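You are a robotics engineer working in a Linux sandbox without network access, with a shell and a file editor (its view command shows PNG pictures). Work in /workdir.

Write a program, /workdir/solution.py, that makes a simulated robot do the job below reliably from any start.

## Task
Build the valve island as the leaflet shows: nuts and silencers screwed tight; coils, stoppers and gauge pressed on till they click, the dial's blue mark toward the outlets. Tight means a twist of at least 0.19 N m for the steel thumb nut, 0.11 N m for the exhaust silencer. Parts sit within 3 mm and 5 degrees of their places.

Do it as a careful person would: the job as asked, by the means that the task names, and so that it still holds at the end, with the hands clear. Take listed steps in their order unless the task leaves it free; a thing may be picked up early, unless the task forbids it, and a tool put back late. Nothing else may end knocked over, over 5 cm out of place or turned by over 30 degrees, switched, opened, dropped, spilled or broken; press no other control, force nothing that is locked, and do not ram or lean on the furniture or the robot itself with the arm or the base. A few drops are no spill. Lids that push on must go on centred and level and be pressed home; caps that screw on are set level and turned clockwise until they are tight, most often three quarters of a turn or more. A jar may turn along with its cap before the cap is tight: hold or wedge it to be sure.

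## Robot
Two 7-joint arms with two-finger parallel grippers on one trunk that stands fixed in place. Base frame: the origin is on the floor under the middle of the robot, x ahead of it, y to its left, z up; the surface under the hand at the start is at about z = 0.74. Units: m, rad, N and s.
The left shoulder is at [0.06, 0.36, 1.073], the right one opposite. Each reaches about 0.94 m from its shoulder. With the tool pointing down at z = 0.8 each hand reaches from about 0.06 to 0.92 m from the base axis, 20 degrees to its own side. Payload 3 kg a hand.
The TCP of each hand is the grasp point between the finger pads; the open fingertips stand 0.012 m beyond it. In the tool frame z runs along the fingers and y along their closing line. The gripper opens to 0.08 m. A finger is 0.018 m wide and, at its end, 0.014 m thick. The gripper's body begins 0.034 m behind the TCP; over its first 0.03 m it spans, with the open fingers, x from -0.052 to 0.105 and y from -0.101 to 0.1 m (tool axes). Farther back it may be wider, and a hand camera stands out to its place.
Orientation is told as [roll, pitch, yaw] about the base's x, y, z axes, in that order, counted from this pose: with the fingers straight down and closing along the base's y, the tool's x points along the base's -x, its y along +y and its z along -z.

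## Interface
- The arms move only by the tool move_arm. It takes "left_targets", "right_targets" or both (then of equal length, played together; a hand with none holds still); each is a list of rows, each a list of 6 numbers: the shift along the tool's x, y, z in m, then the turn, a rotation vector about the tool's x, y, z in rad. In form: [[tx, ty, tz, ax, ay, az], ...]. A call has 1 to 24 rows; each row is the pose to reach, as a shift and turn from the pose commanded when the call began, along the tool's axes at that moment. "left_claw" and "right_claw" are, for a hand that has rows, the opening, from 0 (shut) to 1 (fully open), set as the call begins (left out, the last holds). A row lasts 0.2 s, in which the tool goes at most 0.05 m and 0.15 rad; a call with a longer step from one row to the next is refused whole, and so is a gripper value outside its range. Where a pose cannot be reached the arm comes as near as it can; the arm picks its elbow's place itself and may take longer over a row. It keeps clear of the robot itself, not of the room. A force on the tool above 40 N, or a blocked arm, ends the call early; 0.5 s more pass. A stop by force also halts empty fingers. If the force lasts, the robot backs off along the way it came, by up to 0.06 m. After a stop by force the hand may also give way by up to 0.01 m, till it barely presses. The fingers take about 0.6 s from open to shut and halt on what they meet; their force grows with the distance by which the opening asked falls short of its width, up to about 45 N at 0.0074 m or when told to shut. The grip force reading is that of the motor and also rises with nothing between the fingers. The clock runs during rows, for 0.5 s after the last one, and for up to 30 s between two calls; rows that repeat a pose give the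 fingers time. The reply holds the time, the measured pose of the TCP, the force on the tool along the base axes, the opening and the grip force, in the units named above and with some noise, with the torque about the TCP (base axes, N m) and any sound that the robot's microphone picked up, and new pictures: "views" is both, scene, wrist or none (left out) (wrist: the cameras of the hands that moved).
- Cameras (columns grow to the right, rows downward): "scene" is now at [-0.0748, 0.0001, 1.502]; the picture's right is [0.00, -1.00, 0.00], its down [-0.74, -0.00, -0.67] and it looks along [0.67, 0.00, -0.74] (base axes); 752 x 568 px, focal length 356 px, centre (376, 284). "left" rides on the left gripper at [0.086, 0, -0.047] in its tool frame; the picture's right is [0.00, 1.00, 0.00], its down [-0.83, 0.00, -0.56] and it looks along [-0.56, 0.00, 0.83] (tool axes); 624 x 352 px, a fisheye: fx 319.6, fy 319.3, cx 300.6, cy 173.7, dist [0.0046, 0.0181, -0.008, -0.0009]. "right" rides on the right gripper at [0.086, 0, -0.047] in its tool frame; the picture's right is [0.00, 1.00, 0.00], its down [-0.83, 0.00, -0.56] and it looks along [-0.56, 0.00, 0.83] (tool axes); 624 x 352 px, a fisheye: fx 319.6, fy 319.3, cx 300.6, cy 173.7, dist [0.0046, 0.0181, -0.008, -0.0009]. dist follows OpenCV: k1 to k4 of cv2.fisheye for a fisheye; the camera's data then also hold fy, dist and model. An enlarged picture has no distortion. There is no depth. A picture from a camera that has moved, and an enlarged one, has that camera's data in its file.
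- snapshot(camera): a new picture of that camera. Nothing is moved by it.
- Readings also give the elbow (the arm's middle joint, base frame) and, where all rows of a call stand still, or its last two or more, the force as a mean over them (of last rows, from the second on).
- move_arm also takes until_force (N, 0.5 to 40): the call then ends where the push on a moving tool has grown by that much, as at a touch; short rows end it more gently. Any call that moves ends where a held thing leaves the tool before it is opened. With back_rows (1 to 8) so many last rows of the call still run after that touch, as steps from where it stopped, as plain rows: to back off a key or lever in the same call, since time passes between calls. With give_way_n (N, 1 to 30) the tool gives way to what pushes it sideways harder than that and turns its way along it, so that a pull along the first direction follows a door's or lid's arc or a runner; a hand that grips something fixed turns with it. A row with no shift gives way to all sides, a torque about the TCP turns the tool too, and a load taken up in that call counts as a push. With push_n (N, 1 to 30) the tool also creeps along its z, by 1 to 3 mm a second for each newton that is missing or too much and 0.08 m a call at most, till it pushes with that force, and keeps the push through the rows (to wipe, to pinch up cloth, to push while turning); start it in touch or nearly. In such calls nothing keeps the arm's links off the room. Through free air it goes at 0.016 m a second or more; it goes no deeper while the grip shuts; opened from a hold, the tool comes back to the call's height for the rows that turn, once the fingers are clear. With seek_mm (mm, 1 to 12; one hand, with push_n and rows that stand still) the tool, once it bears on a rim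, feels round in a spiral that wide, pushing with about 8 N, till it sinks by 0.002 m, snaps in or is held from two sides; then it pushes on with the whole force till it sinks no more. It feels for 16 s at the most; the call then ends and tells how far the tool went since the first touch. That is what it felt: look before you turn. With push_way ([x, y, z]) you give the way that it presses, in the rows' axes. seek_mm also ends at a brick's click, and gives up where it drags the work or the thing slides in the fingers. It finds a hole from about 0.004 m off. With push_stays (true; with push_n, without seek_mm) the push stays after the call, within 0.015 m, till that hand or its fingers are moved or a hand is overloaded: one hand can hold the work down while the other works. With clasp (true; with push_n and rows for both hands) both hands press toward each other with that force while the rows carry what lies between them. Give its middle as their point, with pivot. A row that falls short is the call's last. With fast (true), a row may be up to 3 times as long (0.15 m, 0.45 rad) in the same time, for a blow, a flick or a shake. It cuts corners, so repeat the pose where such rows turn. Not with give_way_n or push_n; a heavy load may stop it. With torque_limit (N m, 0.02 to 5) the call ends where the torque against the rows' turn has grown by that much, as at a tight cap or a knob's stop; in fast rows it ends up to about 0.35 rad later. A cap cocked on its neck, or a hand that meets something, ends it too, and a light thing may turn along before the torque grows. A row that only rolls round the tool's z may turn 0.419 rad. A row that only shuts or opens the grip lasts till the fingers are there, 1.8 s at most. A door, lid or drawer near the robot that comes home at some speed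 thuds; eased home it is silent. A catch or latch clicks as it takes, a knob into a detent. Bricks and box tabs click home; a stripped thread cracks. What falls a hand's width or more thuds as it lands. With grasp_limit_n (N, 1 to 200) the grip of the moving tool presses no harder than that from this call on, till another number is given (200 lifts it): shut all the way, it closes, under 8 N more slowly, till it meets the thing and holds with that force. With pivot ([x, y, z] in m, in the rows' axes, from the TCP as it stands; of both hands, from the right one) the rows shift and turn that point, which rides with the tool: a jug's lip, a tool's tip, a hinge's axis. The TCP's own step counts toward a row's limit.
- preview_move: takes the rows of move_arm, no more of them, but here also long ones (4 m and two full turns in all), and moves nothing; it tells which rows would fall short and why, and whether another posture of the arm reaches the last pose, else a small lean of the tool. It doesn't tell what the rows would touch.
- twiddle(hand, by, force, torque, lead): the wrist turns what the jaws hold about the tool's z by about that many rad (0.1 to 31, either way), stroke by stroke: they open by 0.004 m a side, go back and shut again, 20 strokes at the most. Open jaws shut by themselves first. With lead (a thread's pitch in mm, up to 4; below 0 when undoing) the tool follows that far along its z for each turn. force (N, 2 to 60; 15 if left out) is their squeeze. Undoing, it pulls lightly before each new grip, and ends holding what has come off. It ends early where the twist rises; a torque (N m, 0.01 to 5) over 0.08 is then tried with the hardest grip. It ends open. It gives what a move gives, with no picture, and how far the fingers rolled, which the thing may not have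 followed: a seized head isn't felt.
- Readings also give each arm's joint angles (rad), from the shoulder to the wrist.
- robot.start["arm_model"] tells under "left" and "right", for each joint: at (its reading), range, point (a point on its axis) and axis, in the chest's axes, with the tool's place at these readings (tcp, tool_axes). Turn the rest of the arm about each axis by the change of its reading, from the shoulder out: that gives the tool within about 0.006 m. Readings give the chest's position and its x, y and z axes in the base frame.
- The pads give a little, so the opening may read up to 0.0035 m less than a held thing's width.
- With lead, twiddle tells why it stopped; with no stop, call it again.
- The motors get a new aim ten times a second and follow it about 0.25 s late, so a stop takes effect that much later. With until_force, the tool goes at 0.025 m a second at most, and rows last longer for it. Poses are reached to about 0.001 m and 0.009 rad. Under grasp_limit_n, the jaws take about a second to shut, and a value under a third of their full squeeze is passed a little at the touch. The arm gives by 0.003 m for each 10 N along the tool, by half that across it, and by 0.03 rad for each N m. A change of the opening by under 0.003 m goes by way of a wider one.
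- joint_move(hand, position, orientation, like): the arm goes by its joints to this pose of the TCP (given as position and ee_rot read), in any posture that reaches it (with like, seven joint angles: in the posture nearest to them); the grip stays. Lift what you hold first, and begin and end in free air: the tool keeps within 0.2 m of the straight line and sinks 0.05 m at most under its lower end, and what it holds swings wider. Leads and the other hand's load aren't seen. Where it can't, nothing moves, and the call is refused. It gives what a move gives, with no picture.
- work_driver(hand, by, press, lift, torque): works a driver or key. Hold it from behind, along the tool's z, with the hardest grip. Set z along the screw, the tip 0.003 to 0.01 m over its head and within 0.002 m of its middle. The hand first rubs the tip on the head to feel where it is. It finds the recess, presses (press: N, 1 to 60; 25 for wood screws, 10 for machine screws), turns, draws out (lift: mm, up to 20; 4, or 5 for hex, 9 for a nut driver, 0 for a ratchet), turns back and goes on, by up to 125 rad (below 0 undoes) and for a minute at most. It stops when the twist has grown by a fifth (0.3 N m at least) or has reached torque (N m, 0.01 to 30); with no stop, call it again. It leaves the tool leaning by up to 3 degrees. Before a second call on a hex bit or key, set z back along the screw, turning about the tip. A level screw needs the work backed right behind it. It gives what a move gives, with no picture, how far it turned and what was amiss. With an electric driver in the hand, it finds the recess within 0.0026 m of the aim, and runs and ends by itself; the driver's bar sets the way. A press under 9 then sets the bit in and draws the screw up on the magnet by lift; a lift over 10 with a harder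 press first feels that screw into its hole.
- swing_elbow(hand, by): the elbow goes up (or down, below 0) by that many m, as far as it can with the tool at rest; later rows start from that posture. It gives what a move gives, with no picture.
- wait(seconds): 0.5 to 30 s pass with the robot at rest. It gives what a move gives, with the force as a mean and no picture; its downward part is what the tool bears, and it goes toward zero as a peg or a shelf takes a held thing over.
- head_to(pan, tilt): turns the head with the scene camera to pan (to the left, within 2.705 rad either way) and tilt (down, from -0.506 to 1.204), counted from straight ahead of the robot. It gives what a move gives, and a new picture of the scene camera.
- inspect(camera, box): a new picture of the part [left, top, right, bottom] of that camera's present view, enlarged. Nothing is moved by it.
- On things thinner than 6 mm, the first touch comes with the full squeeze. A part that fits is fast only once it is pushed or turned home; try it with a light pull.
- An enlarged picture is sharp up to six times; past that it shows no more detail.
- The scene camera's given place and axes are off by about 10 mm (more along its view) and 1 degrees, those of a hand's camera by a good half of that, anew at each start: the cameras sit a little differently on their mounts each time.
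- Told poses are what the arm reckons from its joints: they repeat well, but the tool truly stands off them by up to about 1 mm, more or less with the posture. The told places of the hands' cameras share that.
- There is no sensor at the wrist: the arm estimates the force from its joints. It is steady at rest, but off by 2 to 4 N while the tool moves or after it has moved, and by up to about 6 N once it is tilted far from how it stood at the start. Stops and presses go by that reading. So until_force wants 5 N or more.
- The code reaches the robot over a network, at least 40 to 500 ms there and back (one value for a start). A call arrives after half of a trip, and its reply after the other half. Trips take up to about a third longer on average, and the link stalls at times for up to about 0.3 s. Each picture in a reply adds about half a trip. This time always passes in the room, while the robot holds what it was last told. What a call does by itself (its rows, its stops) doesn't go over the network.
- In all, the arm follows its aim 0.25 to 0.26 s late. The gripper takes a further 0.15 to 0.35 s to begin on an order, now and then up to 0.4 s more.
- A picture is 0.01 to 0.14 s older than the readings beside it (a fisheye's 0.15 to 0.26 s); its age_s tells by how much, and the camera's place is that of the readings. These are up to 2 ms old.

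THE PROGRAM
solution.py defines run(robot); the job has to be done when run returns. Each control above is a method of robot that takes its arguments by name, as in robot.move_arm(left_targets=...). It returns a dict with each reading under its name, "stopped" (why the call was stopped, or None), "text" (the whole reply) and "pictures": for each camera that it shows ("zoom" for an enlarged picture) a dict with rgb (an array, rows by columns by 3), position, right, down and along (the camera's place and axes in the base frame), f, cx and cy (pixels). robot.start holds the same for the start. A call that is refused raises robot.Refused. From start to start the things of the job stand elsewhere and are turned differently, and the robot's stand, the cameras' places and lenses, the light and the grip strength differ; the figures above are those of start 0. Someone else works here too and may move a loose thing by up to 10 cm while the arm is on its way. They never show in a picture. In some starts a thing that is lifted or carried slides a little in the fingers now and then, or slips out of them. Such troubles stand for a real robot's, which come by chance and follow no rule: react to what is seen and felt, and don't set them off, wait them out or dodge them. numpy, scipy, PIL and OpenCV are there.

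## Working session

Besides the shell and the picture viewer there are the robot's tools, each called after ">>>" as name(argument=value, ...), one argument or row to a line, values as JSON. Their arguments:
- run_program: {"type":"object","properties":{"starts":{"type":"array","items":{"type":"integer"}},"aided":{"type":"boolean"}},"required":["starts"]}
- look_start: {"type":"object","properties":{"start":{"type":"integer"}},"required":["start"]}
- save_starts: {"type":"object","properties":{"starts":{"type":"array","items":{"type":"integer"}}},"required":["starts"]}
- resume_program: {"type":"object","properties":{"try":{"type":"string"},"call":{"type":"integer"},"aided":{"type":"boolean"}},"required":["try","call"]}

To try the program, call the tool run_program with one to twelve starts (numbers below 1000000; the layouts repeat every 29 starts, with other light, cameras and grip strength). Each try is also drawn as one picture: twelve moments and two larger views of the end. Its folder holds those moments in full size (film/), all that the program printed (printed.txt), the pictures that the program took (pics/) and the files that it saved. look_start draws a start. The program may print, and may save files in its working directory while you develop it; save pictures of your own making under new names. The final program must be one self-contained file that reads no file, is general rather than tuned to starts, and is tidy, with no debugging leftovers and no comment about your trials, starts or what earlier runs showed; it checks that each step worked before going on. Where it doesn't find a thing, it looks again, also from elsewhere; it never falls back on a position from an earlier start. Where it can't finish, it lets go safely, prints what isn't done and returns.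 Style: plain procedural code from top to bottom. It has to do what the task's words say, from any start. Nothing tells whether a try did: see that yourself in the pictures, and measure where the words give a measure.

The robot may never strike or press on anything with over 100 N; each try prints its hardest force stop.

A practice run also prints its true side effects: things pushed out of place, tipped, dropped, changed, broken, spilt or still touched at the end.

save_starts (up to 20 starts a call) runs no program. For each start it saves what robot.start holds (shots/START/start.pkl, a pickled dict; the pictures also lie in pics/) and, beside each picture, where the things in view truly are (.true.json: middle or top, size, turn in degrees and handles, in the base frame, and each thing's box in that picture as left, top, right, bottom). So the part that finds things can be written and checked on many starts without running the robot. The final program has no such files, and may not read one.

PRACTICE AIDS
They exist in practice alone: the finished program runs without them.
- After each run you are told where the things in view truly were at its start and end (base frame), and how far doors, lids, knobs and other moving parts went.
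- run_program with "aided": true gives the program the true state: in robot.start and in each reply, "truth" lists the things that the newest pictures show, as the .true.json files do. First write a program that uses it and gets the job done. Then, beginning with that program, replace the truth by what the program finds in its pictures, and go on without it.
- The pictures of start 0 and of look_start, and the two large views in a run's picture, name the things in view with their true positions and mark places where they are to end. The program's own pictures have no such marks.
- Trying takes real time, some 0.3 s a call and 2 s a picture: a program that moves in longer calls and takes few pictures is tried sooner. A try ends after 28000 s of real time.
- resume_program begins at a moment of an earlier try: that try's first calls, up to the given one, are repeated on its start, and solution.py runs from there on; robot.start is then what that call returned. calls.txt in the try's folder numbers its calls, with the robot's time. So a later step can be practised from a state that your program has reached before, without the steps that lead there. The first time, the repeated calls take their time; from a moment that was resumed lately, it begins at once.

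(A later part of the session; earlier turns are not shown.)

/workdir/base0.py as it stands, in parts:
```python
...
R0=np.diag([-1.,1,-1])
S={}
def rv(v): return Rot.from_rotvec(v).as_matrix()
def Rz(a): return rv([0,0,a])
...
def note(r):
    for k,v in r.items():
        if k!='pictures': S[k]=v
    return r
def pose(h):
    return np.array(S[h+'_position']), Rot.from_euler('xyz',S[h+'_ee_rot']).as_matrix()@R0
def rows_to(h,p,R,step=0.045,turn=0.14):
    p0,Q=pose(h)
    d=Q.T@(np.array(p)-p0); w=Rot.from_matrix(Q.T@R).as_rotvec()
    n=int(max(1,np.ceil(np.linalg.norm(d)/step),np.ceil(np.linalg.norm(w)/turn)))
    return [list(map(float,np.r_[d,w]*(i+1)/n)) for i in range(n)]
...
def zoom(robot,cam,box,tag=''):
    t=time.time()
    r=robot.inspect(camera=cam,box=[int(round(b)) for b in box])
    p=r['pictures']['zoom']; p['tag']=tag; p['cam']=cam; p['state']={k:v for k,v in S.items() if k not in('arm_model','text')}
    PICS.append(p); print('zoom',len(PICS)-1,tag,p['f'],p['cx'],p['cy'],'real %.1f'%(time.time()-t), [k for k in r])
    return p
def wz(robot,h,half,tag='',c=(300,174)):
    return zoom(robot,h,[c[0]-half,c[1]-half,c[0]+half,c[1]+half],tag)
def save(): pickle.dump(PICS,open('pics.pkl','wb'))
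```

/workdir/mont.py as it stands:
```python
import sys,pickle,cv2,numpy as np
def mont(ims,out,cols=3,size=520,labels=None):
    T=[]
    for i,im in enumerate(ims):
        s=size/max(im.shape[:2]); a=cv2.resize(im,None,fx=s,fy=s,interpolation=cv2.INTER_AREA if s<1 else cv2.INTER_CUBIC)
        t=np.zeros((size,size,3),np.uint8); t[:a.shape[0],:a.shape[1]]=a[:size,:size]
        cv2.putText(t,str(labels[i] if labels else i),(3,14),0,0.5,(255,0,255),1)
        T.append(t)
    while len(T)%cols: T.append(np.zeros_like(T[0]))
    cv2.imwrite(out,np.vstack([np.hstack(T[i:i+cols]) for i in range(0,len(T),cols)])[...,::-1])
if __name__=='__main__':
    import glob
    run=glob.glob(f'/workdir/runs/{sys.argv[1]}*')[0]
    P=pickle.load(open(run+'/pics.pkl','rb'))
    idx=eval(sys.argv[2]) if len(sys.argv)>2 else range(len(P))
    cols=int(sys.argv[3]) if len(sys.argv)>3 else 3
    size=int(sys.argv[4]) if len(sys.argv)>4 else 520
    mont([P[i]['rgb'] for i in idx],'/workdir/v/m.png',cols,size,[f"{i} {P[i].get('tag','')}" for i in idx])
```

View /workdir/v/m.png

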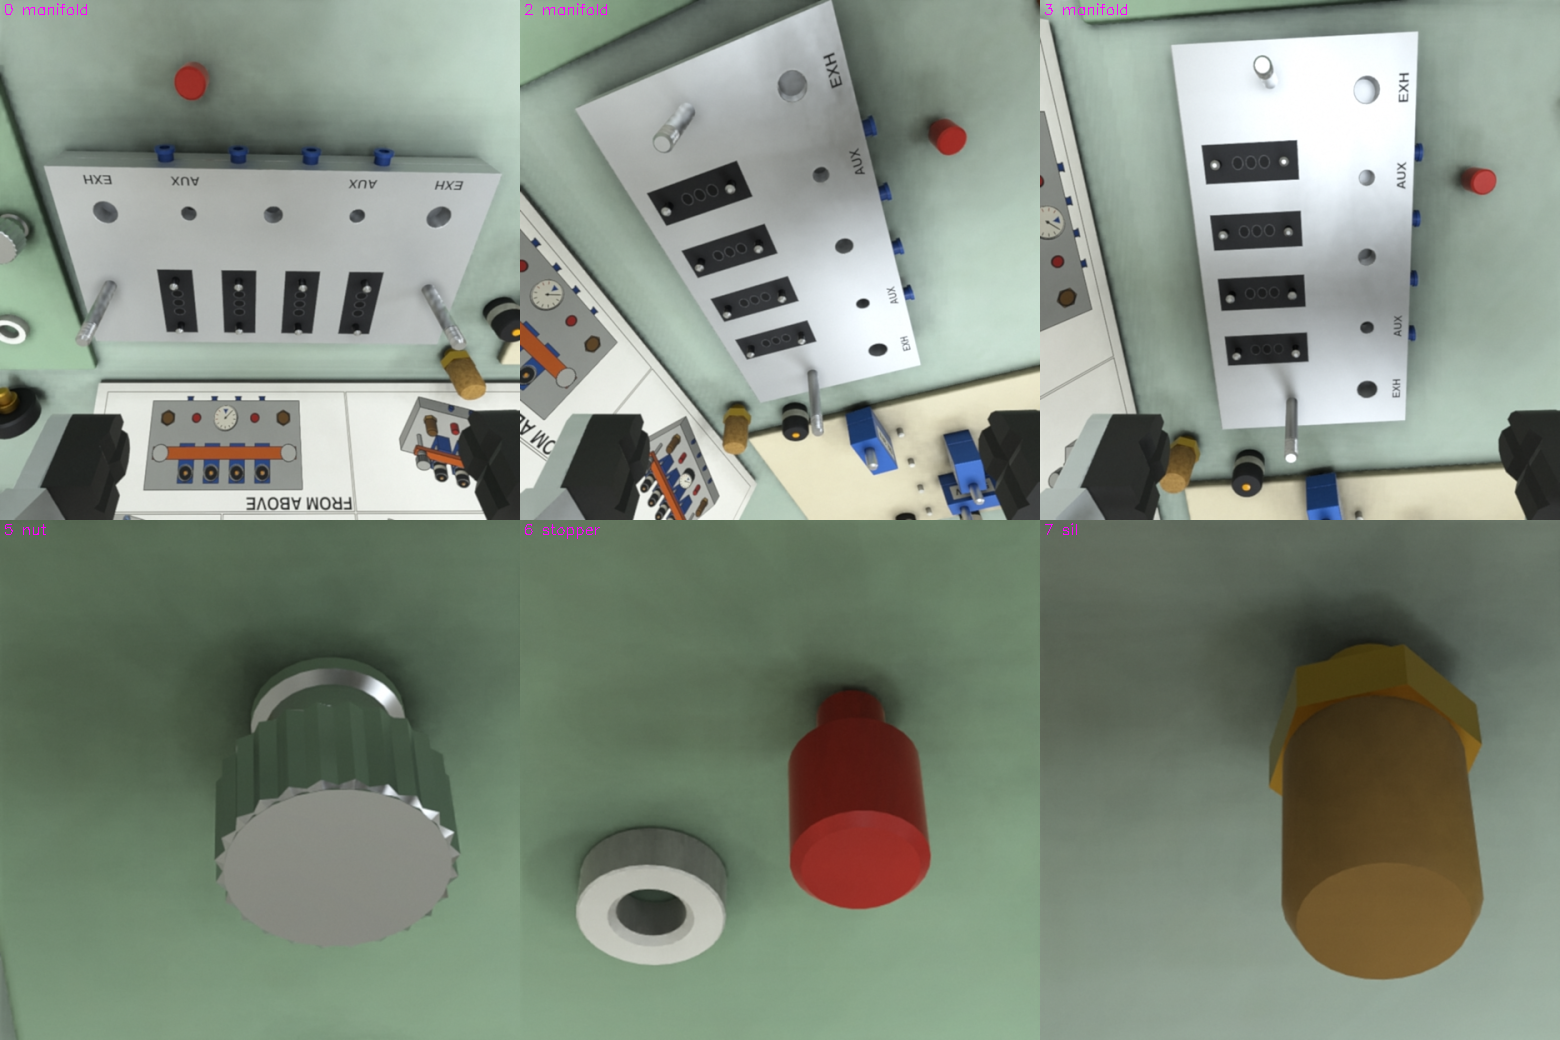

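```bash
cd /workdir; cat > meas1.py <<'EOF'
import pickle,cv2,numpy as np
from scipy.optimize import least_squares
from scipy.ndimage import map_coordinates
from base0 import *
P=pickle.load(open('runs/004_start0/pics.pkl','rb'))[:5]
def camR(p): return np.c_[p['right'],p['down'],p['along']]
def proj(p,X,c=np.zeros(6)):
    R=camR(p); o=p['position']+R@c[:3]; R=R@rv(c[3:])
    d=(X-o)@R
    return np.c_[p['cx']+p['f']*d[:,0]/d[:,2],p['cy']+p['f']*d[:,1]/d[:,2]]
def hit(p,uv,z,c=np.zeros(6)):
    R=camR(p); o=p['position']+R@c[:3]; R=R@rv(c[3:])
    d=np.c_[(uv[:,0]-p['cx'])/p['f'],(uv[:,1]-p['cy'])/p['f'],np.ones(len(uv))]@R.T
    return o+d*((z-o[2])/d[:,2])[:,None]
obs=[]
for p in P:
    g=cv2.cvtColor(p['rgb'],cv2.COLOR_RGB2GRAY)
    m=(g<90).astype(np.uint8)
    cs,_=cv2.findContours(m,cv2.RETR_EXTERNAL,cv2.CHAIN_APPROX_NONE)
    Q=[]
    for c in cs:
        if cv2.contourArea(c)<800: continue
        W=hit(p,c[:,0].astype(float),0.764)
        (x,y),(a,b),an=cv2.minAreaRect((W[:,:2]*1000).astype(np.float32))
        if 18<min(a,b)<32 and 48<max(a,b)<66 and abs(x-722)<20:
            box=cv2.boxPoints(((x,y),(a,b),an))/1000
            box=np.array([box[np.argmax((box-box.mean(0))@np.array(s))] for s in [(-1,-2),(-1,2),(1,2),(1,-2)]])
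            uv=proj(p,np.c_[box,[0.764]*4])
            L=[]
            for i in range(4):
                A,B=uv[i],uv[(i+1)%4]; t=(B-A)/np.linalg.norm(B-A); n=np.array([t[1],-t[0]])
                if n@(A-uv.mean(0))<0:n=-n
                pts=[]
                for s in np.linspace(.12,.88,25):
                    o=A+s*(B-A); ss=np.arange(-4,4.01,.25)
                    pr=map_coordinates(g.astype(float),[(o[1]+ss*n[1]),(o[0]+ss*n[0])],order=1)
                    d=np.maximum(np.diff(pr),0)**2; pts.append(o+n*((d*(ss[1:]-.125)).sum()/d.sum()))
                l=cv2.fitLine(np.array(pts,np.float32),cv2.DIST_L1,0,.01,.01).ravel()
                L.append(np.cross([l[2],l[3],1],[l[2]+l[0],l[3]+l[1],1]))
            C=np.array([np.cross(L[i-1],L[i]) for i in range(4)]); Q.append((y,C[:,:2]/C[:,2:]+0.5))
    Q.sort(key=lambda q:q[0]); print(len(Q),[round(q[0],1) for q in Q])
    obs.append(np.vstack([q[1] for q in Q]))
def model(x):
    X=np.array([[sx*x[5]/2,(k-1.5)*x[4]+sy*x[6]/2,0] for k in range(4) for sx,sy in [(-1,-1),(-1,1),(1,1),(1,-1)]])
    return X@Rz(x[3]).T+x[:3]
def res(x): return np.concatenate([(proj(p,model(x),x[7:])-o).ravel() for p,o in zip(P,obs)])
r=least_squares(res,np.r_[.72,.027,.764,0,.04,.056,.024,np.zeros(6)],x_scale=.01)
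print(r.x*1000, np.sqrt((res(r.x)**2).reshape(5,-1).mean(1)))
print('sd',np.sqrt(np.diag(np.linalg.inv(r.jac.T@r.jac)))*0.3*1000)
x=r.x; np.save('cal004.npy',x)
gx,gy=np.meshgrid(np.arange(-.13,.13,.0002),np.arange(.05,-.12,-.0002))
X=np.c_[gy.ravel(),-gx.ravel(),0*gx.ravel()]@Rz(x[3]).T+x[:3]
ims=[]
for p in P:
    uv=proj(p,X,x[7:]).astype(np.float32)-.5
    ims.append(cv2.remap(p['rgb'],uv[:,0].reshape(gx.shape),uv[:,1].reshape(gx.shape),cv2.INTER_CUBIC))
im=np.median(ims,0).astype(np.uint8)
for u in range(50,1300,50): cv2.line(im,(u,0),(u,10),(255,0,0)); cv2.putText(im,str((u-650)//5),(u-10,22),0,.35,(255,0,0))
for v in range(50,850,50): cv2.line(im,(0,v),(10,v),(255,0,0)); cv2.putText(im,str((250-v)//5),(12,v+4),0,.35,(255,0,0))
cv2.imwrite('v/m.png',im[...,::-1])
EOF
python3 meas1.py
```

```text
4 [-31.1, 10.4, 51.9, 93.1]
4 [-30.3, 11.0, 52.2, 93.2]
4 [-31.5, 9.6, 50.7, 91.7]
4 [-35.1, 6.1, 47.2, 88.2]
4 [-34.6, 6.7, 48.0, 89.1]
[731.3235  24.5566 769.7064  -0.3737  46.2872  62.0161  25.007  -13.1121  -0.4951 -36.9993  -0.0417  16.5929 -12.7039] [0.3544 0.3394 0.4535 0.3197 0.306 ]
sd [1.1673 0.22   0.2094 5.6767 1.445  1.9365 0.7816 0.8076 0.3319 8.8694 1.1068 2.6396 5.1676]
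```

View /workdir/v/m.png

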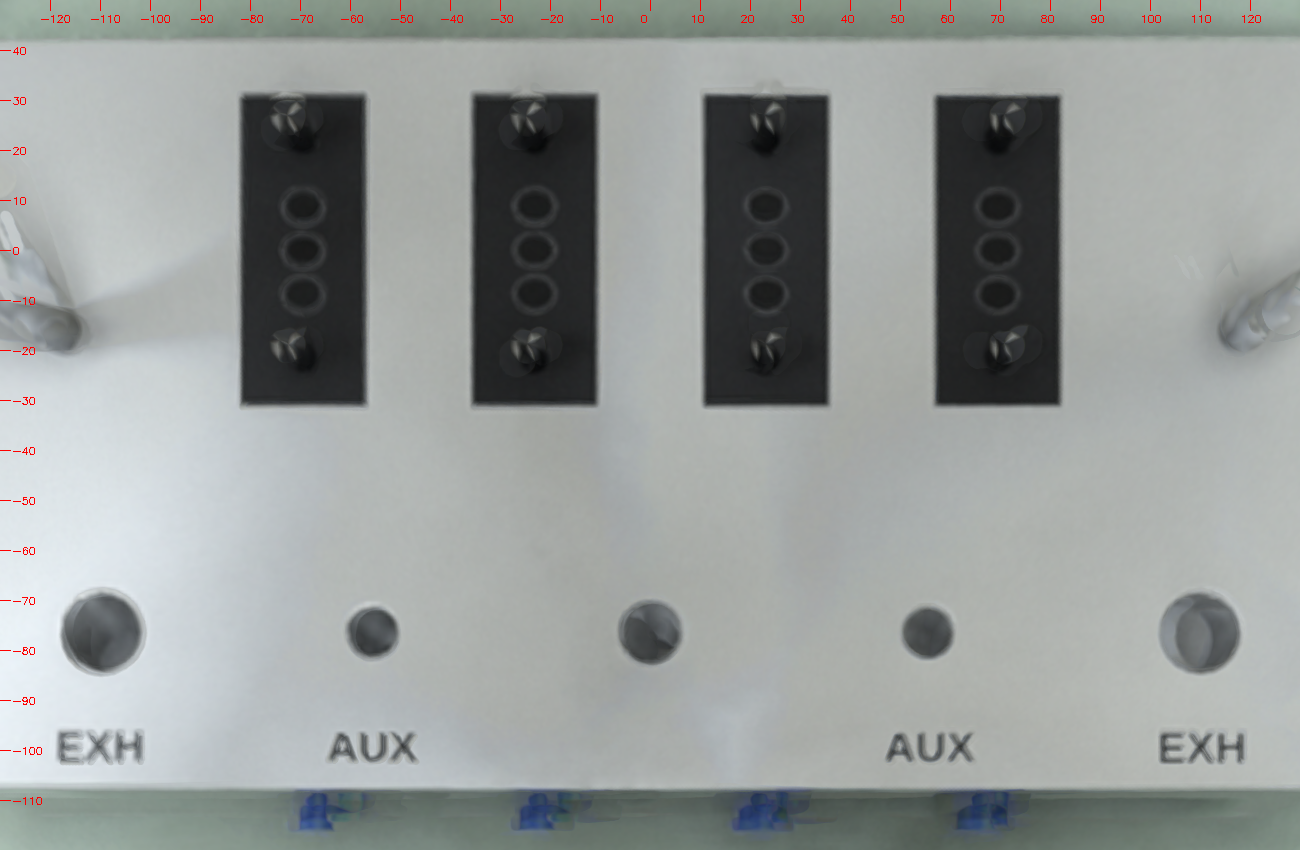

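```bash
cd /workdir; sed -i 's/^def res(x): return np.concatenate(\[(proj(p,model(x),x\[7:\])-o).ravel() for p,o in zip(P,obs)\])/def res(x): x=x.copy(); x[4]=0.04; return np.concatenate([(proj(p,model(x),x[7:])-o).ravel() for p,o in zip(P,obs)])/; /^print(.sd/d' meas1.py; python3 meas1.py
```

```text
4 [-31.1, 10.4, 51.9, 93.1]
4 [-30.3, 11.0, 52.2, 93.2]
4 [-31.5, 9.6, 50.7, 91.7]
4 [-35.1, 6.1, 47.2, 88.2]
4 [-34.6, 6.7, 48.0, 89.1]
[ 726.2476   24.8552  769.2153    3.8716 1093.1153   53.5943   21.6116  -11.9276   -0.2351    1.5829    0.4072   18.8046  -16.5358] [0.4311 0.221  0.5347 0.3625 0.2465]
```

View /workdir/v/m.png

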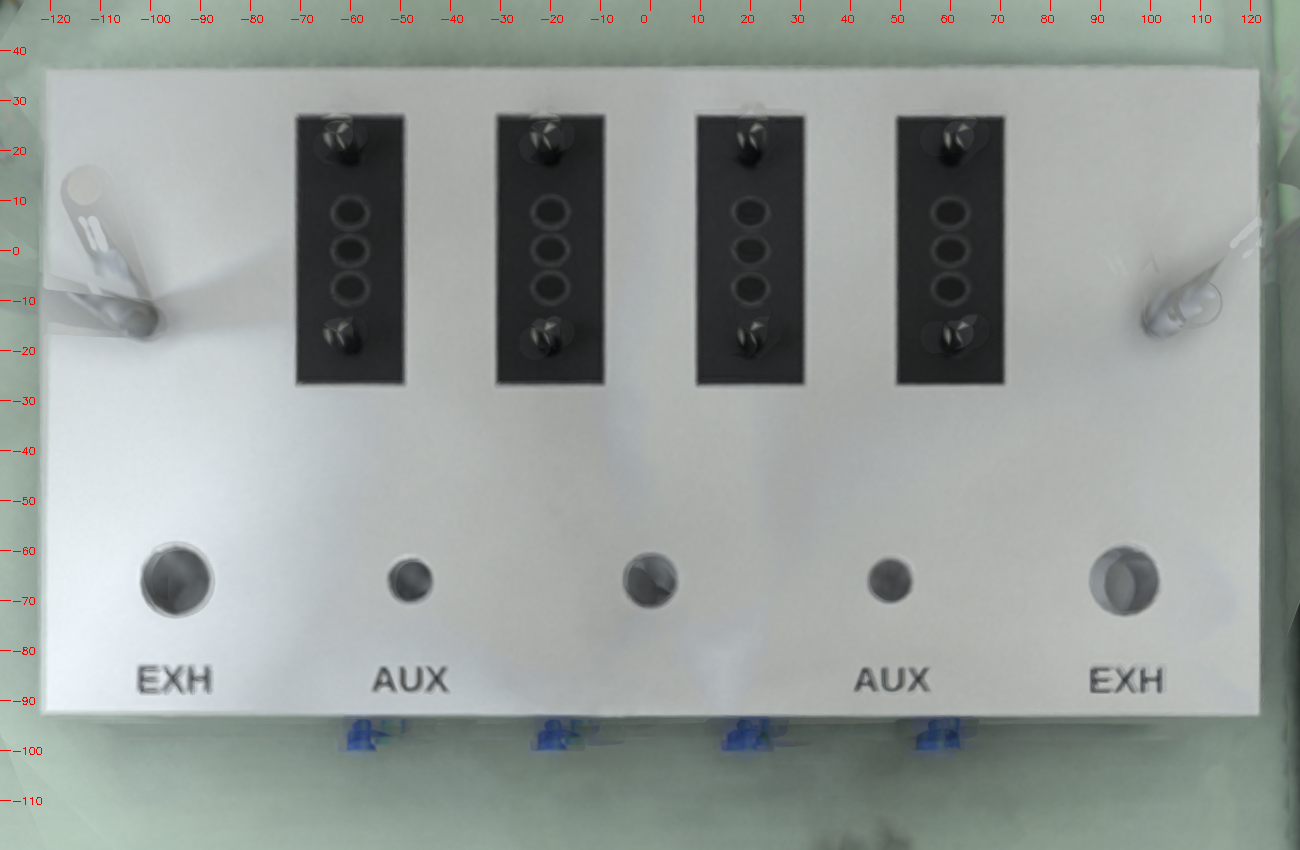

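```bash
cd /workdir
cat >> base0.py <<'EOF'
def mv(robot,h,rows,tag='',claw=None,**kw):
    a={h+'_targets':[list(map(float,r)) for r in rows]}
    if claw is not None: a[h+'_claw']=float(claw)
    t=time.time(); r=note(robot.move_arm(**a,**kw)); show(h,r,tag,t); return r
STD=('clock','position','ee_rot','contact_force','torque','width','grasp_force','joint angles','elbow','chest','head pan','joints allow')
def show(h,r,tag,t):
    extra=[l for l in r['text'].split('\n') if not any(s in l.split(':')[0] for s in STD)]
    print(tag,h[0],r[h+'_position'],r[h+'_ee_rot'],'F',r[h+'_contact_force'],'T',r[h+'_torque'],'w',r[h+'_width'],r[h+'_grasp_force'],extra,'t',r['clock'],'real %.1f'%(time.time()-t))
def go(robot,h,p,R,step=0.045,claw=None,settle=1,tag='go',**kw):
    while True:
        rows=rows_to(h,p,R,step); rows+=[rows[-1]]*settle
        r=mv(robot,h,rows[:24],tag,claw,**kw)
        if len(rows)<=24 or r['stopped']: return r
def fine(robot,h,p,R,n=2):
    for i in range(n):
        q,Q=pose(h); e=np.linalg.norm(q-p); a=np.linalg.norm(Rot.from_matrix(Q@R.T).as_rotvec())
        print('   err',(q-p)*1000,np.degrees(Rot.from_matrix(Q@R.T).as_rotvec()))
        if e<0.0003 and a<0.003: return
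        go(robot,h,p,R,tag='fine')
def yawof(R): return np.arctan2(-R[1,0],-R[0,0])
def turn_to(robot,h,p,yaw):
    y0=yawof(pose(h)[1]); S.setdefault(h+'yaw',0.); y0+=2*np.pi*np.round((S[h+'yaw']-y0)/2/np.pi)
    p0=pose(h)[0]; n=int(np.ceil(abs(yaw-y0)/2.8+1e-6))
    for i in range(n): go(robot,h,p0+(np.array(p)-p0)*(i+1)/n,Rz(y0+(yaw-y0)*(i+1)/n)@R0)
    S[h+'yaw']=yaw
def truth(r,name): return [t for t in r['truth'] if name in t['name']]
def look(robot,name,near):
    r=robot.snapshot(camera='scene')
    T=sorted(truth(r,name),key=lambda t:np.linalg.norm(np.array(t['centre'])-near))
    print('TRUTH',T[:1], truth(r,'manifold'))
def hz(robot,P,size,tag):
    p=robot.start['pictures']['scene']; d=np.array(P)-p['position']; z=d@p['along']
    u=p['cx']+p['f']*(d@p['right'])/z; v=p['cy']+p['f']*(d@p['down'])/z; s=p['f']*size/z/2
    return zoom(robot,'scene',[u-s,v-s*.755,u+s,v+s*.755],tag)
EOF
cat base0.py > solution.py; cat >> solution.py <<'EOF'
def run(robot):
  try:
    note(robot.start)
    myaw=np.radians(-91); MR=Rz(myaw); M0=np.array([0.694,0.027,0.77])+MR@[0,0.0315,0]
    def man(x,y,z): return M0+MR@[x,y,z]
    h='left'
    V=[([0.62,0.362],-85,0.06,[0,0]),([0.62,0.306],-1,0.02,[0.001,0]),([0.695,0.24],-173,-0.02,[0,0.002]),([0.54,0.329],-11,-0.06,[0.002,-0.002])]
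    for i,(c,y,sx,off) in enumerate(V):
        y=np.radians(y); R=Rz(y)@R0
        turn_to(robot,h,[*c,0.88],y)
        if i<2: wz(robot,h,110,'valve',(300,230))
        go(robot,h,[*c,0.79],R,claw=0.9); fine(robot,h,np.array([*c,0.79]),R,3)
        go(robot,h,[*c,0.770],R)
        mv(robot,h,[[0]*6],'grip',claw=0)
        go(robot,h,[*c,0.87],R)
        if i==0:
            wz(robot,h,110,'held',(300,240))
        p=man(sx+off[0],off[1],0.1); R=Rz(myaw)@R0
        turn_to(robot,h,p,myaw)
        p=man(sx+off[0],off[1],0.022+0.015)
        go(robot,h,p,R); fine(robot,h,p,R,3)
        wz(robot,h,110,'hover',(300,240))
        r=mv(robot,h,[[0,0,0.004*k,0,0,0] for k in range(1,7)],'down',until_force=6)
        r=mv(robot,h,[[0]*6]*2,'seek',push_n=10,seek_mm=4)
        wz(robot,h,110,'seated',(300,240))
        mv(robot,h,[[0]*6],'open',claw=0.85)
        go(robot,h,man(sx,0,0.11),R)
        look(robot,'solenoid',man(sx,0,0.02))
    # bar
    c=[0.477,0.042]; y=np.radians(117-180); R=Rz(y)@R0
    turn_to(robot,h,[*c,0.88],y)
    wz(robot,h,170,'bar')
    p=np.array([*c,0.77]); go(robot,h,p,R,claw=0.45); fine(robot,h,p,R,3)
    go(robot,h,[*c,0.7535],R)
    mv(robot,h,[[0]*6],'grip',claw=0)
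    go(robot,h,[*c,0.87],R)
    R=Rz(myaw)@R0
    turn_to(robot,h,man(0,-0.014,0.1),myaw)
    p=man(0,-0.014,0.046+0.0135+0.006); go(robot,h,p,R); fine(robot,h,p,R,3)
    wz(robot,h,170,'hover')
    hz(robot,man(0,-0.03,0.02),0.3,'barhover')
    r=mv(robot,h,[[0,0,0.004*k,0,0,0] for k in range(1,9)],'down',until_force=6)
    r=mv(robot,h,[[0]*6]*2,'seek',push_n=10,seek_mm=4)
    wz(robot,h,170,'seated')
    mv(robot,h,[[0]*6],'open',claw=0.32)
    go(robot,h,man(0,-0.014,0.12),R)
    turn_to(robot,h,[0.5,0.36,0.95],0)
    look(robot,'bar',man(0,0,0.02))
    hz(robot,man(0,-0.03,0.02),0.3,'bar')
  finally: save()
EOF
```

```text
(no output)
```

>>> run_program(
  starts=[0],
  aided=true,
)

```text
start 0: the program ran to its end; ended at 182 s after 107 calls; force stops 0; side effects: none; picture: runs/005_start0/film.png
truly, at the start (base frame, m): valve manifold middle [0.694, 0.027, 0.778], turned -91.0 degrees; solenoid valve middle [0.62, 0.306, 0.771], turned -1.0 degrees; solenoid valve middle [0.54, 0.329, 0.771], turned -11.0 degrees; solenoid valve middle [0.62, 0.362, 0.771], turned -85.0 degrees; solenoid valve middle [0.695, 0.24, 0.771], turned -173.0 degrees; clamp bar middle [0.477, 0.042, 0.744], turned 117.0 degrees; valve coil middle [0.754, 0.201, 0.752], turned 121.0 degrees; valve coil middle [0.743, 0.546, 0.752], turned 166.0 degrees; valve coil middle [0.699, 0.435, 0.76], turned -98.0 degrees; valve coil middle [0.627, 0.45, 0.76], turned 40.0 degrees; steel thumb nut middle [0.676, -0.134, 0.76], turned -58.0 degrees; exhaust silencer middle [0.801, 0.178, 0.76], turned 7.0 degrees; blanking stopper middle [0.658, -0.21, 0.761], turned 6.0 degrees; steel thumb nut middle [0.679, -0.311, 0.76], turned -171.0 degrees; exhaust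 silencer middle [0.705, -0.416, 0.76], turned 15.0 degrees; blanking stopper middle [0.591, -0.013, 0.753], turned 7.0 degrees
truly, at the end (base frame, m): valve manifold middle [0.693, 0.027, 0.778], turned -91.0 degrees; solenoid valve middle [0.724, 0.007, 0.789], turned -91.0 degrees; solenoid valve middle [0.726, 0.087, 0.789], turned -91.0 degrees; solenoid valve middle [0.723, -0.033, 0.789], turned -91.0 degrees; solenoid valve middle [0.725, 0.047, 0.789], turned -91.0 degrees; clamp bar middle [0.71, 0.027, 0.8], turned 89.0 degrees; valve coil middle [0.754, 0.201, 0.752], turned 121.0 degrees; valve coil middle [0.743, 0.546, 0.752], turned 166.0 degrees; valve coil middle [0.699, 0.435, 0.76], turned -98.0 degrees; valve coil middle [0.627, 0.45, 0.76], turned 40.0 degrees; steel thumb nut middle [0.676, -0.134, 0.76], turned -58.0 degrees; exhaust silencer middle [0.801, 0.178, 0.76], turned 7.0 degrees; blanking stopper middle [0.658, -0.21, 0.761], turned 6.0 degrees; steel thumb nut middle [0.679, -0.311, 0.76], turned -171.0 degrees; exhaust silencer middle [0.705, -0.416, 0.76], turned 15.0 degrees; blanking stopper middle [0.591, -0.013, 0.753], turned 7.0 degrees
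] F [-1.3, 1.3, -0.3] T [-0.16, -0.13, 0.1] w 0.0173 44.9 [] t 148.5 real 1.4
   err [-0.0973 -0.6946  0.2   ] [-0.2885 -0.1093 -0.1   ]
fine l [0.7114, 0.026, 0.8359] [0.002, -0.005, -1.59] F [-1.3, 1.2, -0.4] T [-0.13, -0.12, 0.08] w 0.0173 45.2 [] t 149.8 real 2.0
   err [-0.0973 -0.6946  0.4   ] [-0.2885 -0.1093 -0.1   ]
fine l [0.7113, 0.0271, 0.8352] [-0.007, 0.004, -1.59] F [-1.6, 0.8, -0.5] T [-0.05, -0.12, 0.04] w 0.0173 45.1 [] t 151.1 real 1.5
   err [-0.1973  0.4054 -0.3   ] [ 0.2365  0.3968 -0.0995]
fine l [0.7114, 0.027, 0.8358] [0.002, 0.004, -1.581] F [-1.4, 0.6, -0.6] T [-0.1, -0.06, 0.05] w 0.0173 45.0 [] t 152.5 real 1.6
zoom 12 hover 475.4 313.1 311.2 real 1.8 ['stopped', 'text', '1.49 times; it has an f, cx and cy of its own', 'truth', 'pictures']
zoom 13 barhover 2621.6 442.4 516.2 real 1.2 ['stopped', 'text', '7.37 times; it has an f, cx and cy of its own', 'truth', 'pictures']
down l [0.712, 0.0271, 0.8098] [0.002, 0.004, -1.585] F [-1.9, 0.6, 0.9] T [-0.07, -0.16, 0.07] w 0.0173 45.2 ["stopped in row 8 (left hand): the force on the tool changed by as much as was asked; the commanded pose now lies on the row's line, as far along as the tool got"] t 156.1 real 3.0
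seek l [0.71, 0.0259, 0.8091] [0.003, 0.002, -1.553] F [-1.2, -1.3, 6.2] T [-0.1, 0.08, -0.74] w 0.0175 44.9 ['left_mean force: [-0.31, 0.83, 7.3]', 'right_mean force: [-1.95, -0.17, -1.11]', 'the left tool went since the first touch: [-0.0017, -0.0012, -0.0007]'] t 173.5 real 24.6
zoom 14 seated 475.4 313.1 311.2 real 2.2 ['stopped', 'text', '1.49 times; it has an f, cx and cy of its own', 'truth', 'pictures']
open l [0.71, 0.026, 0.8091] [0.003, 0.002, -1.553] F [-0.3, 0.1, 0.4] T [-0.05, 0.07, 0.12] w 0.0254 0.0 ['left_mean force: [-0.46, 0.18, 0.48]', 'right_mean force: [-1.95, -0.3, -1.01]'] t 176.1 real 2.2
go l [0.7117, 0.0286, 0.8866] [-0.003, 0.0, -1.552] F [-0.7, 0.9, 0.3] T [-0.12, 0.0, 0.07] w 0.0254 0.0 [] t 177.6 real 0.8
go l [0.5008, 0.3603, 0.9514] [0.0, 0.005, -0.003] F [-0.2, 0.7, 0.2] T [-0.07, -0.04, 0.04] w 0.0254 0.0 [] t 181.0 real 1.9
TRUTH [{'name': 'clamp bar', 'centre': [0.71, 0.027, 0.8], 'size': [0.228, 0.018, 0.008], 'yaw': 89.0, 'tilt': 0, 'foot_top_z': [0.796, 0.804]}] [{'name': 'valve manifold', 'centre': [0.693, 0.027, 0.778], 'size': [0.244, 0.137, 0.076], 'yaw': -91.0, 'tilt': 0, 'foot_top_z': [0.74, 0.816]}]
zoom 15 bar 2621.6 442.4 516.2 real 1.1 ['stopped', 'text', '7.37 times; it has an f, cx and cy of its own', 'truth', 'pictures']
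```

```bash
cd /workdir; grep -v -E "^(go|zoom|fine)" runs/005*/printed.txt | cut -c1-420; python3 mont.py 005 "range(len(P))" 5 312
```

```text
   err [-0.6 -0.3 -0.4] [-0.3052  0.2036 -0.0848]
   err [ 0.  -0.3  0.1] [0.2075 0.249  0.3746]
   err [ 0.  -0.3  0.2] [ 0.2057 -0.3848 -0.1421]
grip l [0.62, 0.3611, 0.7702] [0.002, 0.003, -1.485] F [-1.3, 0.3, 1.3] T [-0.12, -0.08, 0.06] w 0.0559 44.7 ['left_mean force: [-1.23, 0.37, 1.09]', 'right_mean force: [-1.7, -1.93, -0.66]'] t 11.8 real 2.7
   err [-0.2481  0.5406  0.2   ] [0.0027 0.1719 0.1862]
   err [ 0.6519 -0.5594  0.1   ] [0.1173 0.1701 0.1864]
   err [-0.2481  0.6406 -0.3   ] [-0.0058 -0.2864 -0.3295]
down l [0.725, -0.0343, 0.7884] [-0.002, -0.002, -1.587] F [-0.8, 0.4, 0.9] T [-0.06, -0.06, 0.07] w 0.0559 45.0 ["stopped in row 6 (left hand): the force on the tool changed by as much as was asked; the commanded pose now lies on the row's line, as far along as the tool got"] t 25.1 real 4.4
seek l [0.7241, -0.0344, 0.7886] [0.003, -0.007, -1.588] F [-0.6, -1.3, 0.6] T [0.05, -0.15, 0.06] w 0.0559 45.4 ['left_mean force: [-2.21, -0.5, 7.39]', 'right_mean force: [-1.76, -1.05, -1.28]', 'the left tool went since the first touch: [-0.0009, 0.0001, 0.0001]', 'stopped in row 2 (left hand): it sank and bears again, or is held from two sides; the commanded pose is now the measured one'] t 29.5 real 8.6
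open l [0.7241, -0.0344, 0.7886] [0.003, -0.005, -1.588] F [-0.7, -0.2, 0.0] T [0.02, -0.09, 0.1] w 0.0678 0.0 ['left_mean force: [-0.85, -0.45, 0.0]', 'right_mean force: [-0.57, -0.74, -0.85]'] t 31.5 real 2.0
TRUTH [{'name': 'solenoid valve', 'centre': [0.724, -0.033, 0.789], 'size': [0.024, 0.056, 0.046], 'yaw': -91.0, 'tilt': 0, 'foot_top_z': [0.766, 0.812]}] [{'name': 'valve manifold', 'centre': [0.694, 0.027, 0.778], 'size': [0.244, 0.137, 0.076], 'yaw': -91.0, 'tilt': 0, 'foot_top_z': [0.74, 0.816]}]
   err [ 0.2  0.4 -0.6] [0.1165 0.1126 0.0259]
   err [ 0.  -0.8  0.5] [ 0.1167  0.1125 -0.0887]
   err [-0.1  0.5 -0.6] [-0.4083 -0.3937 -0.09  ]
grip l [0.62, 0.3058, 0.7696] [0.004, 0.002, -0.017] F [-0.7, 0.6, -0.5] T [-0.02, -0.03, 0.09] w 0.0559 44.9 ['left_mean force: [-0.71, 0.72, -0.39]', 'right_mean force: [-2.19, 0.2, -1.44]'] t 46.5 real 3.3
   err [-0.3287 -0.0534  0.    ] [-0.1198 -0.2843 -0.1   ]
   err [-0.3287 -0.0534 -0.4   ] [-0.1114  0.174  -0.1005]
   err [0.1713 0.5466 0.    ] [ 0.1703 -0.117   0.4152]
down l [0.7261, 0.0059, 0.7957] [0.001, 0.003, -1.59] F [-1.4, 0.5, 0.2] T [0.06, -0.02, 0.08] w 0.0559 44.7 ["stopped in row 5 (left hand): the force on the tool changed by as much as was asked; the commanded pose now lies on the row's line, as far along as the tool got"] t 59.2 real 3.5
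seek l [0.7253, 0.0062, 0.7877] [0.002, 0.0, -1.599] F [-1.2, 1.2, 0.8] T [-0.02, 0.06, 0.11] w 0.0559 45.2 ['left_mean force: [-1.67, 2.73, 4.75]', 'right_mean force: [-1.37, 0.04, -1.14]', 'the left tool went since the first touch: [-0.0006, 0.0003, -0.0076]', 'stopped in row 2 (left hand): it sank and bears again, or is held from two sides; the commanded pose is now the measured one'] t 62.1 real 5.6
open l [0.7254, 0.0063, 0.7877] [0.002, 0.0, -1.599] F [-0.5, 0.7, 0.1] T [-0.06, 0.05, 0.13] w 0.0678 0.0 ['left_mean force: [-0.57, 0.61, -0.03]', 'right_mean force: [-1.15, 0.16, -2.12]'] t 64.3 real 2.2
TRUTH [{'name': 'solenoid valve', 'centre': [0.725, 0.006, 0.789], 'size': [0.024, 0.056, 0.046], 'yaw': -91.0, 'tilt': 0, 'foot_top_z': [0.766, 0.812]}] [{'name': 'valve manifold', 'centre': [0.694, 0.027, 0.778], 'size': [0.244, 0.137, 0.076], 'yaw': -91.0, 'tilt': 0, 'foot_top_z': [0.74, 0.816]}]
   err [ 0.1 -0.7 -0.5] [0.2133 0.142  0.1957]
   err [ 0.4  0.7 -0.5] [-0.2981  0.0797 -0.3194]
   err [-0.6 -0.6  0.7] [0.2274 0.0283 0.1959]
grip l [0.6947, 0.2392, 0.7703] [-0.003, 0.004, -3.016] F [-0.8, 0.8, -0.6] T [-0.1, -0.02, 0.01] w 0.0559 45.4 ['left_mean force: [-0.82, 0.97, -0.64]', 'right_mean force: [-1.52, -0.77, -2.27]'] t 78.0 real 3.3
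   err [0.6561 0.4877 0.7   ] [ 0.1702 -0.1171  0.3006]
   err [-0.0439 -0.7123  0.3   ] [-0.2884 -0.1096  0.0146]
   err [-0.0439  0.4877 -0.3   ] [0.1788 0.398  0.0149]
down l [0.7281, 0.0458, 0.7973] [0.0, 0.004, -1.588] F [-0.9, 0.9, 1.0] T [-0.06, -0.03, 0.06] w 0.0559 45.1 ["stopped in row 4 (left hand): the force on the tool changed by as much as was asked; the commanded pose now lies on the row's line, as far along as the tool got"] t 90.2 real 2.2
seek l [0.7261, 0.0457, 0.7881] [-0.004, 0.003, -1.586] F [-0.9, 0.8, 1.1] T [0.01, -0.04, 0.09] w 0.0559 45.1 ['left_mean force: [-1.37, 1.67, 6.36]', 'right_mean force: [-2.8, -0.7, -0.82]', 'the left tool went since the first touch: [-0.002, -0.0002, -0.009]', 'stopped in row 2 (left hand): it sank and bears again, or is held from two sides; the commanded pose is now the measured one'] t 94.7 real 8.1
open l [0.7262, 0.0457, 0.7882] [-0.004, 0.003, -1.586] F [-0.5, -0.1, 0.5] T [-0.01, -0.04, 0.06] w 0.0678 0.1 ['left_mean force: [-0.59, -0.11, 0.53]', 'right_mean force: [-2.34, -0.28, 0.38]'] t 96.9 real 1.9
TRUTH [{'name': 'solenoid valve', 'centre': [0.726, 0.046, 0.789], 'size': [0.024, 0.056, 0.046], 'yaw': -91.0, 'tilt': 0, 'foot_top_z': [0.766, 0.812]}] [{'name': 'valve manifold', 'centre': [0.694, 0.027, 0.778], 'size': [0.244, 0.137, 0.076], 'yaw': -91.0, 'tilt': 0, 'foot_top_z': [0.74, 0.816]}]
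   err [-0.2  0.6  0.2] [ 0.1246 -0.258  -0.1723]
   err [ 0.3 -0.1  0.1] [0.2684 0.1816 0.1706]
   err [0.3 0.2 0.2] [-0.2814  0.054   0.2857]
grip l [0.5395, 0.3283, 0.7691] [-0.003, 0.003, -0.19] F [-0.7, 1.1, 0.0] T [-0.13, -0.03, 0.1] w 0.0559 45.2 ['left_mean force: [-0.64, 1.03, 0.27]', 'right_mean force: [-1.54, -1.19, -1.27]'] t 110.3 real 2.6
   err [-0.3077 -0.3763  0.6   ] [-0.1668  0.2895 -0.0434]
   err [-0.3077 -0.4763 -0.5   ] [-0.1185 -0.2272  0.0145]
   err [0.6923 0.4237 0.2   ] [-0.1083  0.3458 -0.1006]
down l [0.7242, 0.0847, 0.7965] [0.002, 0.007, -1.588] F [-0.5, 0.9, 1.1] T [-0.07, 0.01, 0.18] w 0.0559 45.3 ["stopped in row 5 (left hand): the force on the tool changed by as much as was asked; the commanded pose now lies on the row's line, as far along as the tool got"] t 122.3 real 2.3
seek l [0.7273, 0.0874, 0.7874] [-0.004, -0.003, -1.581] F [-0.3, 0.7, 0.4] T [-0.1, 0.03, 0.12] w 0.0559 44.6 ['left_mean force: [-1.49, 0.32, 6.58]', 'right_mean force: [-1.11, 0.02, -1.24]', 'the left tool went since the first touch: [0.0031, 0.0028, -0.009]', 'stopped in row 2 (left hand): it sank and bears again, or is held from two sides; the commanded pose is now the measured one'] t 128.5 real 11.7
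open l [0.7273, 0.0874, 0.7874] [-0.004, -0.003, -1.581] F [-0.6, 1.0, 0.8] T [-0.09, 0.02, 0.12] w 0.0678 0.0 ['left_mean force: [-0.49, 0.98, 0.62]', 'right_mean force: [-1.41, -0.31, -0.7]'] t 130.7 real 2.1
TRUTH [{'name': 'solenoid valve', 'centre': [0.727, 0.087, 0.789], 'size': [0.024, 0.056, 0.046], 'yaw': -91.0, 'tilt': 0, 'foot_top_z': [0.766, 0.812]}] [{'name': 'valve manifold', 'centre': [0.694, 0.027, 0.778], 'size': [0.244, 0.137, 0.076], 'yaw': -91.0, 'tilt': 0, 'foot_top_z': [0.74, 0.816]}]
   err [ 0.1 -0.1  0.2] [ 0.1542 -0.0498  0.2037]
   err [ 0.2  0.1 -0.6] [ 0.1542 -0.0498  0.2037]
   err [0.3 0.  0.4] [ 0.154  -0.0505 -0.312 ]
grip l [0.4777, 0.0421, 0.7537] [0.002, 0.002, -1.105] F [-0.5, 0.9, 0.5] T [-0.23, -0.11, 0.19] w 0.0173 44.9 ['left_mean force: [-0.58, 0.63, 0.45]', 'right_mean force: [-1.09, 1.04, -1.88]'] t 143.5 real 1.2
   err [-0.0973 -0.6946  0.2   ] [-0.2885 -0.1093 -0.1   ]
   err [-0.0973 -0.6946  0.4   ] [-0.2885 -0.1093 -0.1   ]
   err [-0.1973  0.4054 -0.3   ] [ 0.2365  0.3968 -0.0995]
down l [0.712, 0.0271, 0.8098] [0.002, 0.004, -1.585] F [-1.9, 0.6, 0.9] T [-0.07, -0.16, 0.07] w 0.0173 45.2 ["stopped in row 8 (left hand): the force on the tool changed by as much as was asked; the commanded pose now lies on the row's line, as far along as the tool got"] t 156.1 real 3.0
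seek l [0.71, 0.0259, 0.8091] [0.003, 0.002, -1.553] F [-1.2, -1.3, 6.2] T [-0.1, 0.08, -0.74] w 0.0175 44.9 ['left_mean force: [-0.31, 0.83, 7.3]', 'right_mean force: [-1.95, -0.17, -1.11]', 'the left tool went since the first touch: [-0.0017, -0.0012, -0.0007]'] t 173.5 real 24.6
open l [0.71, 0.026, 0.8091] [0.003, 0.002, -1.553] F [-0.3, 0.1, 0.4] T [-0.05, 0.07, 0.12] w 0.0254 0.0 ['left_mean force: [-0.46, 0.18, 0.48]', 'right_mean force: [-1.95, -0.3, -1.01]'] t 176.1 real 2.2
TRUTH [{'name': 'clamp bar', 'centre': [0.71, 0.027, 0.8], 'size': [0.228, 0.018, 0.008], 'yaw': 89.0, 'tilt': 0, 'foot_top_z': [0.796, 0.804]}] [{'name': 'valve manifold', 'centre': [0.693, 0.027, 0.778], 'size': [0.244, 0.137, 0.076], 'yaw': -91.0, 'tilt': 0, 'foot_top_z': [0.74, 0.816]}]
```

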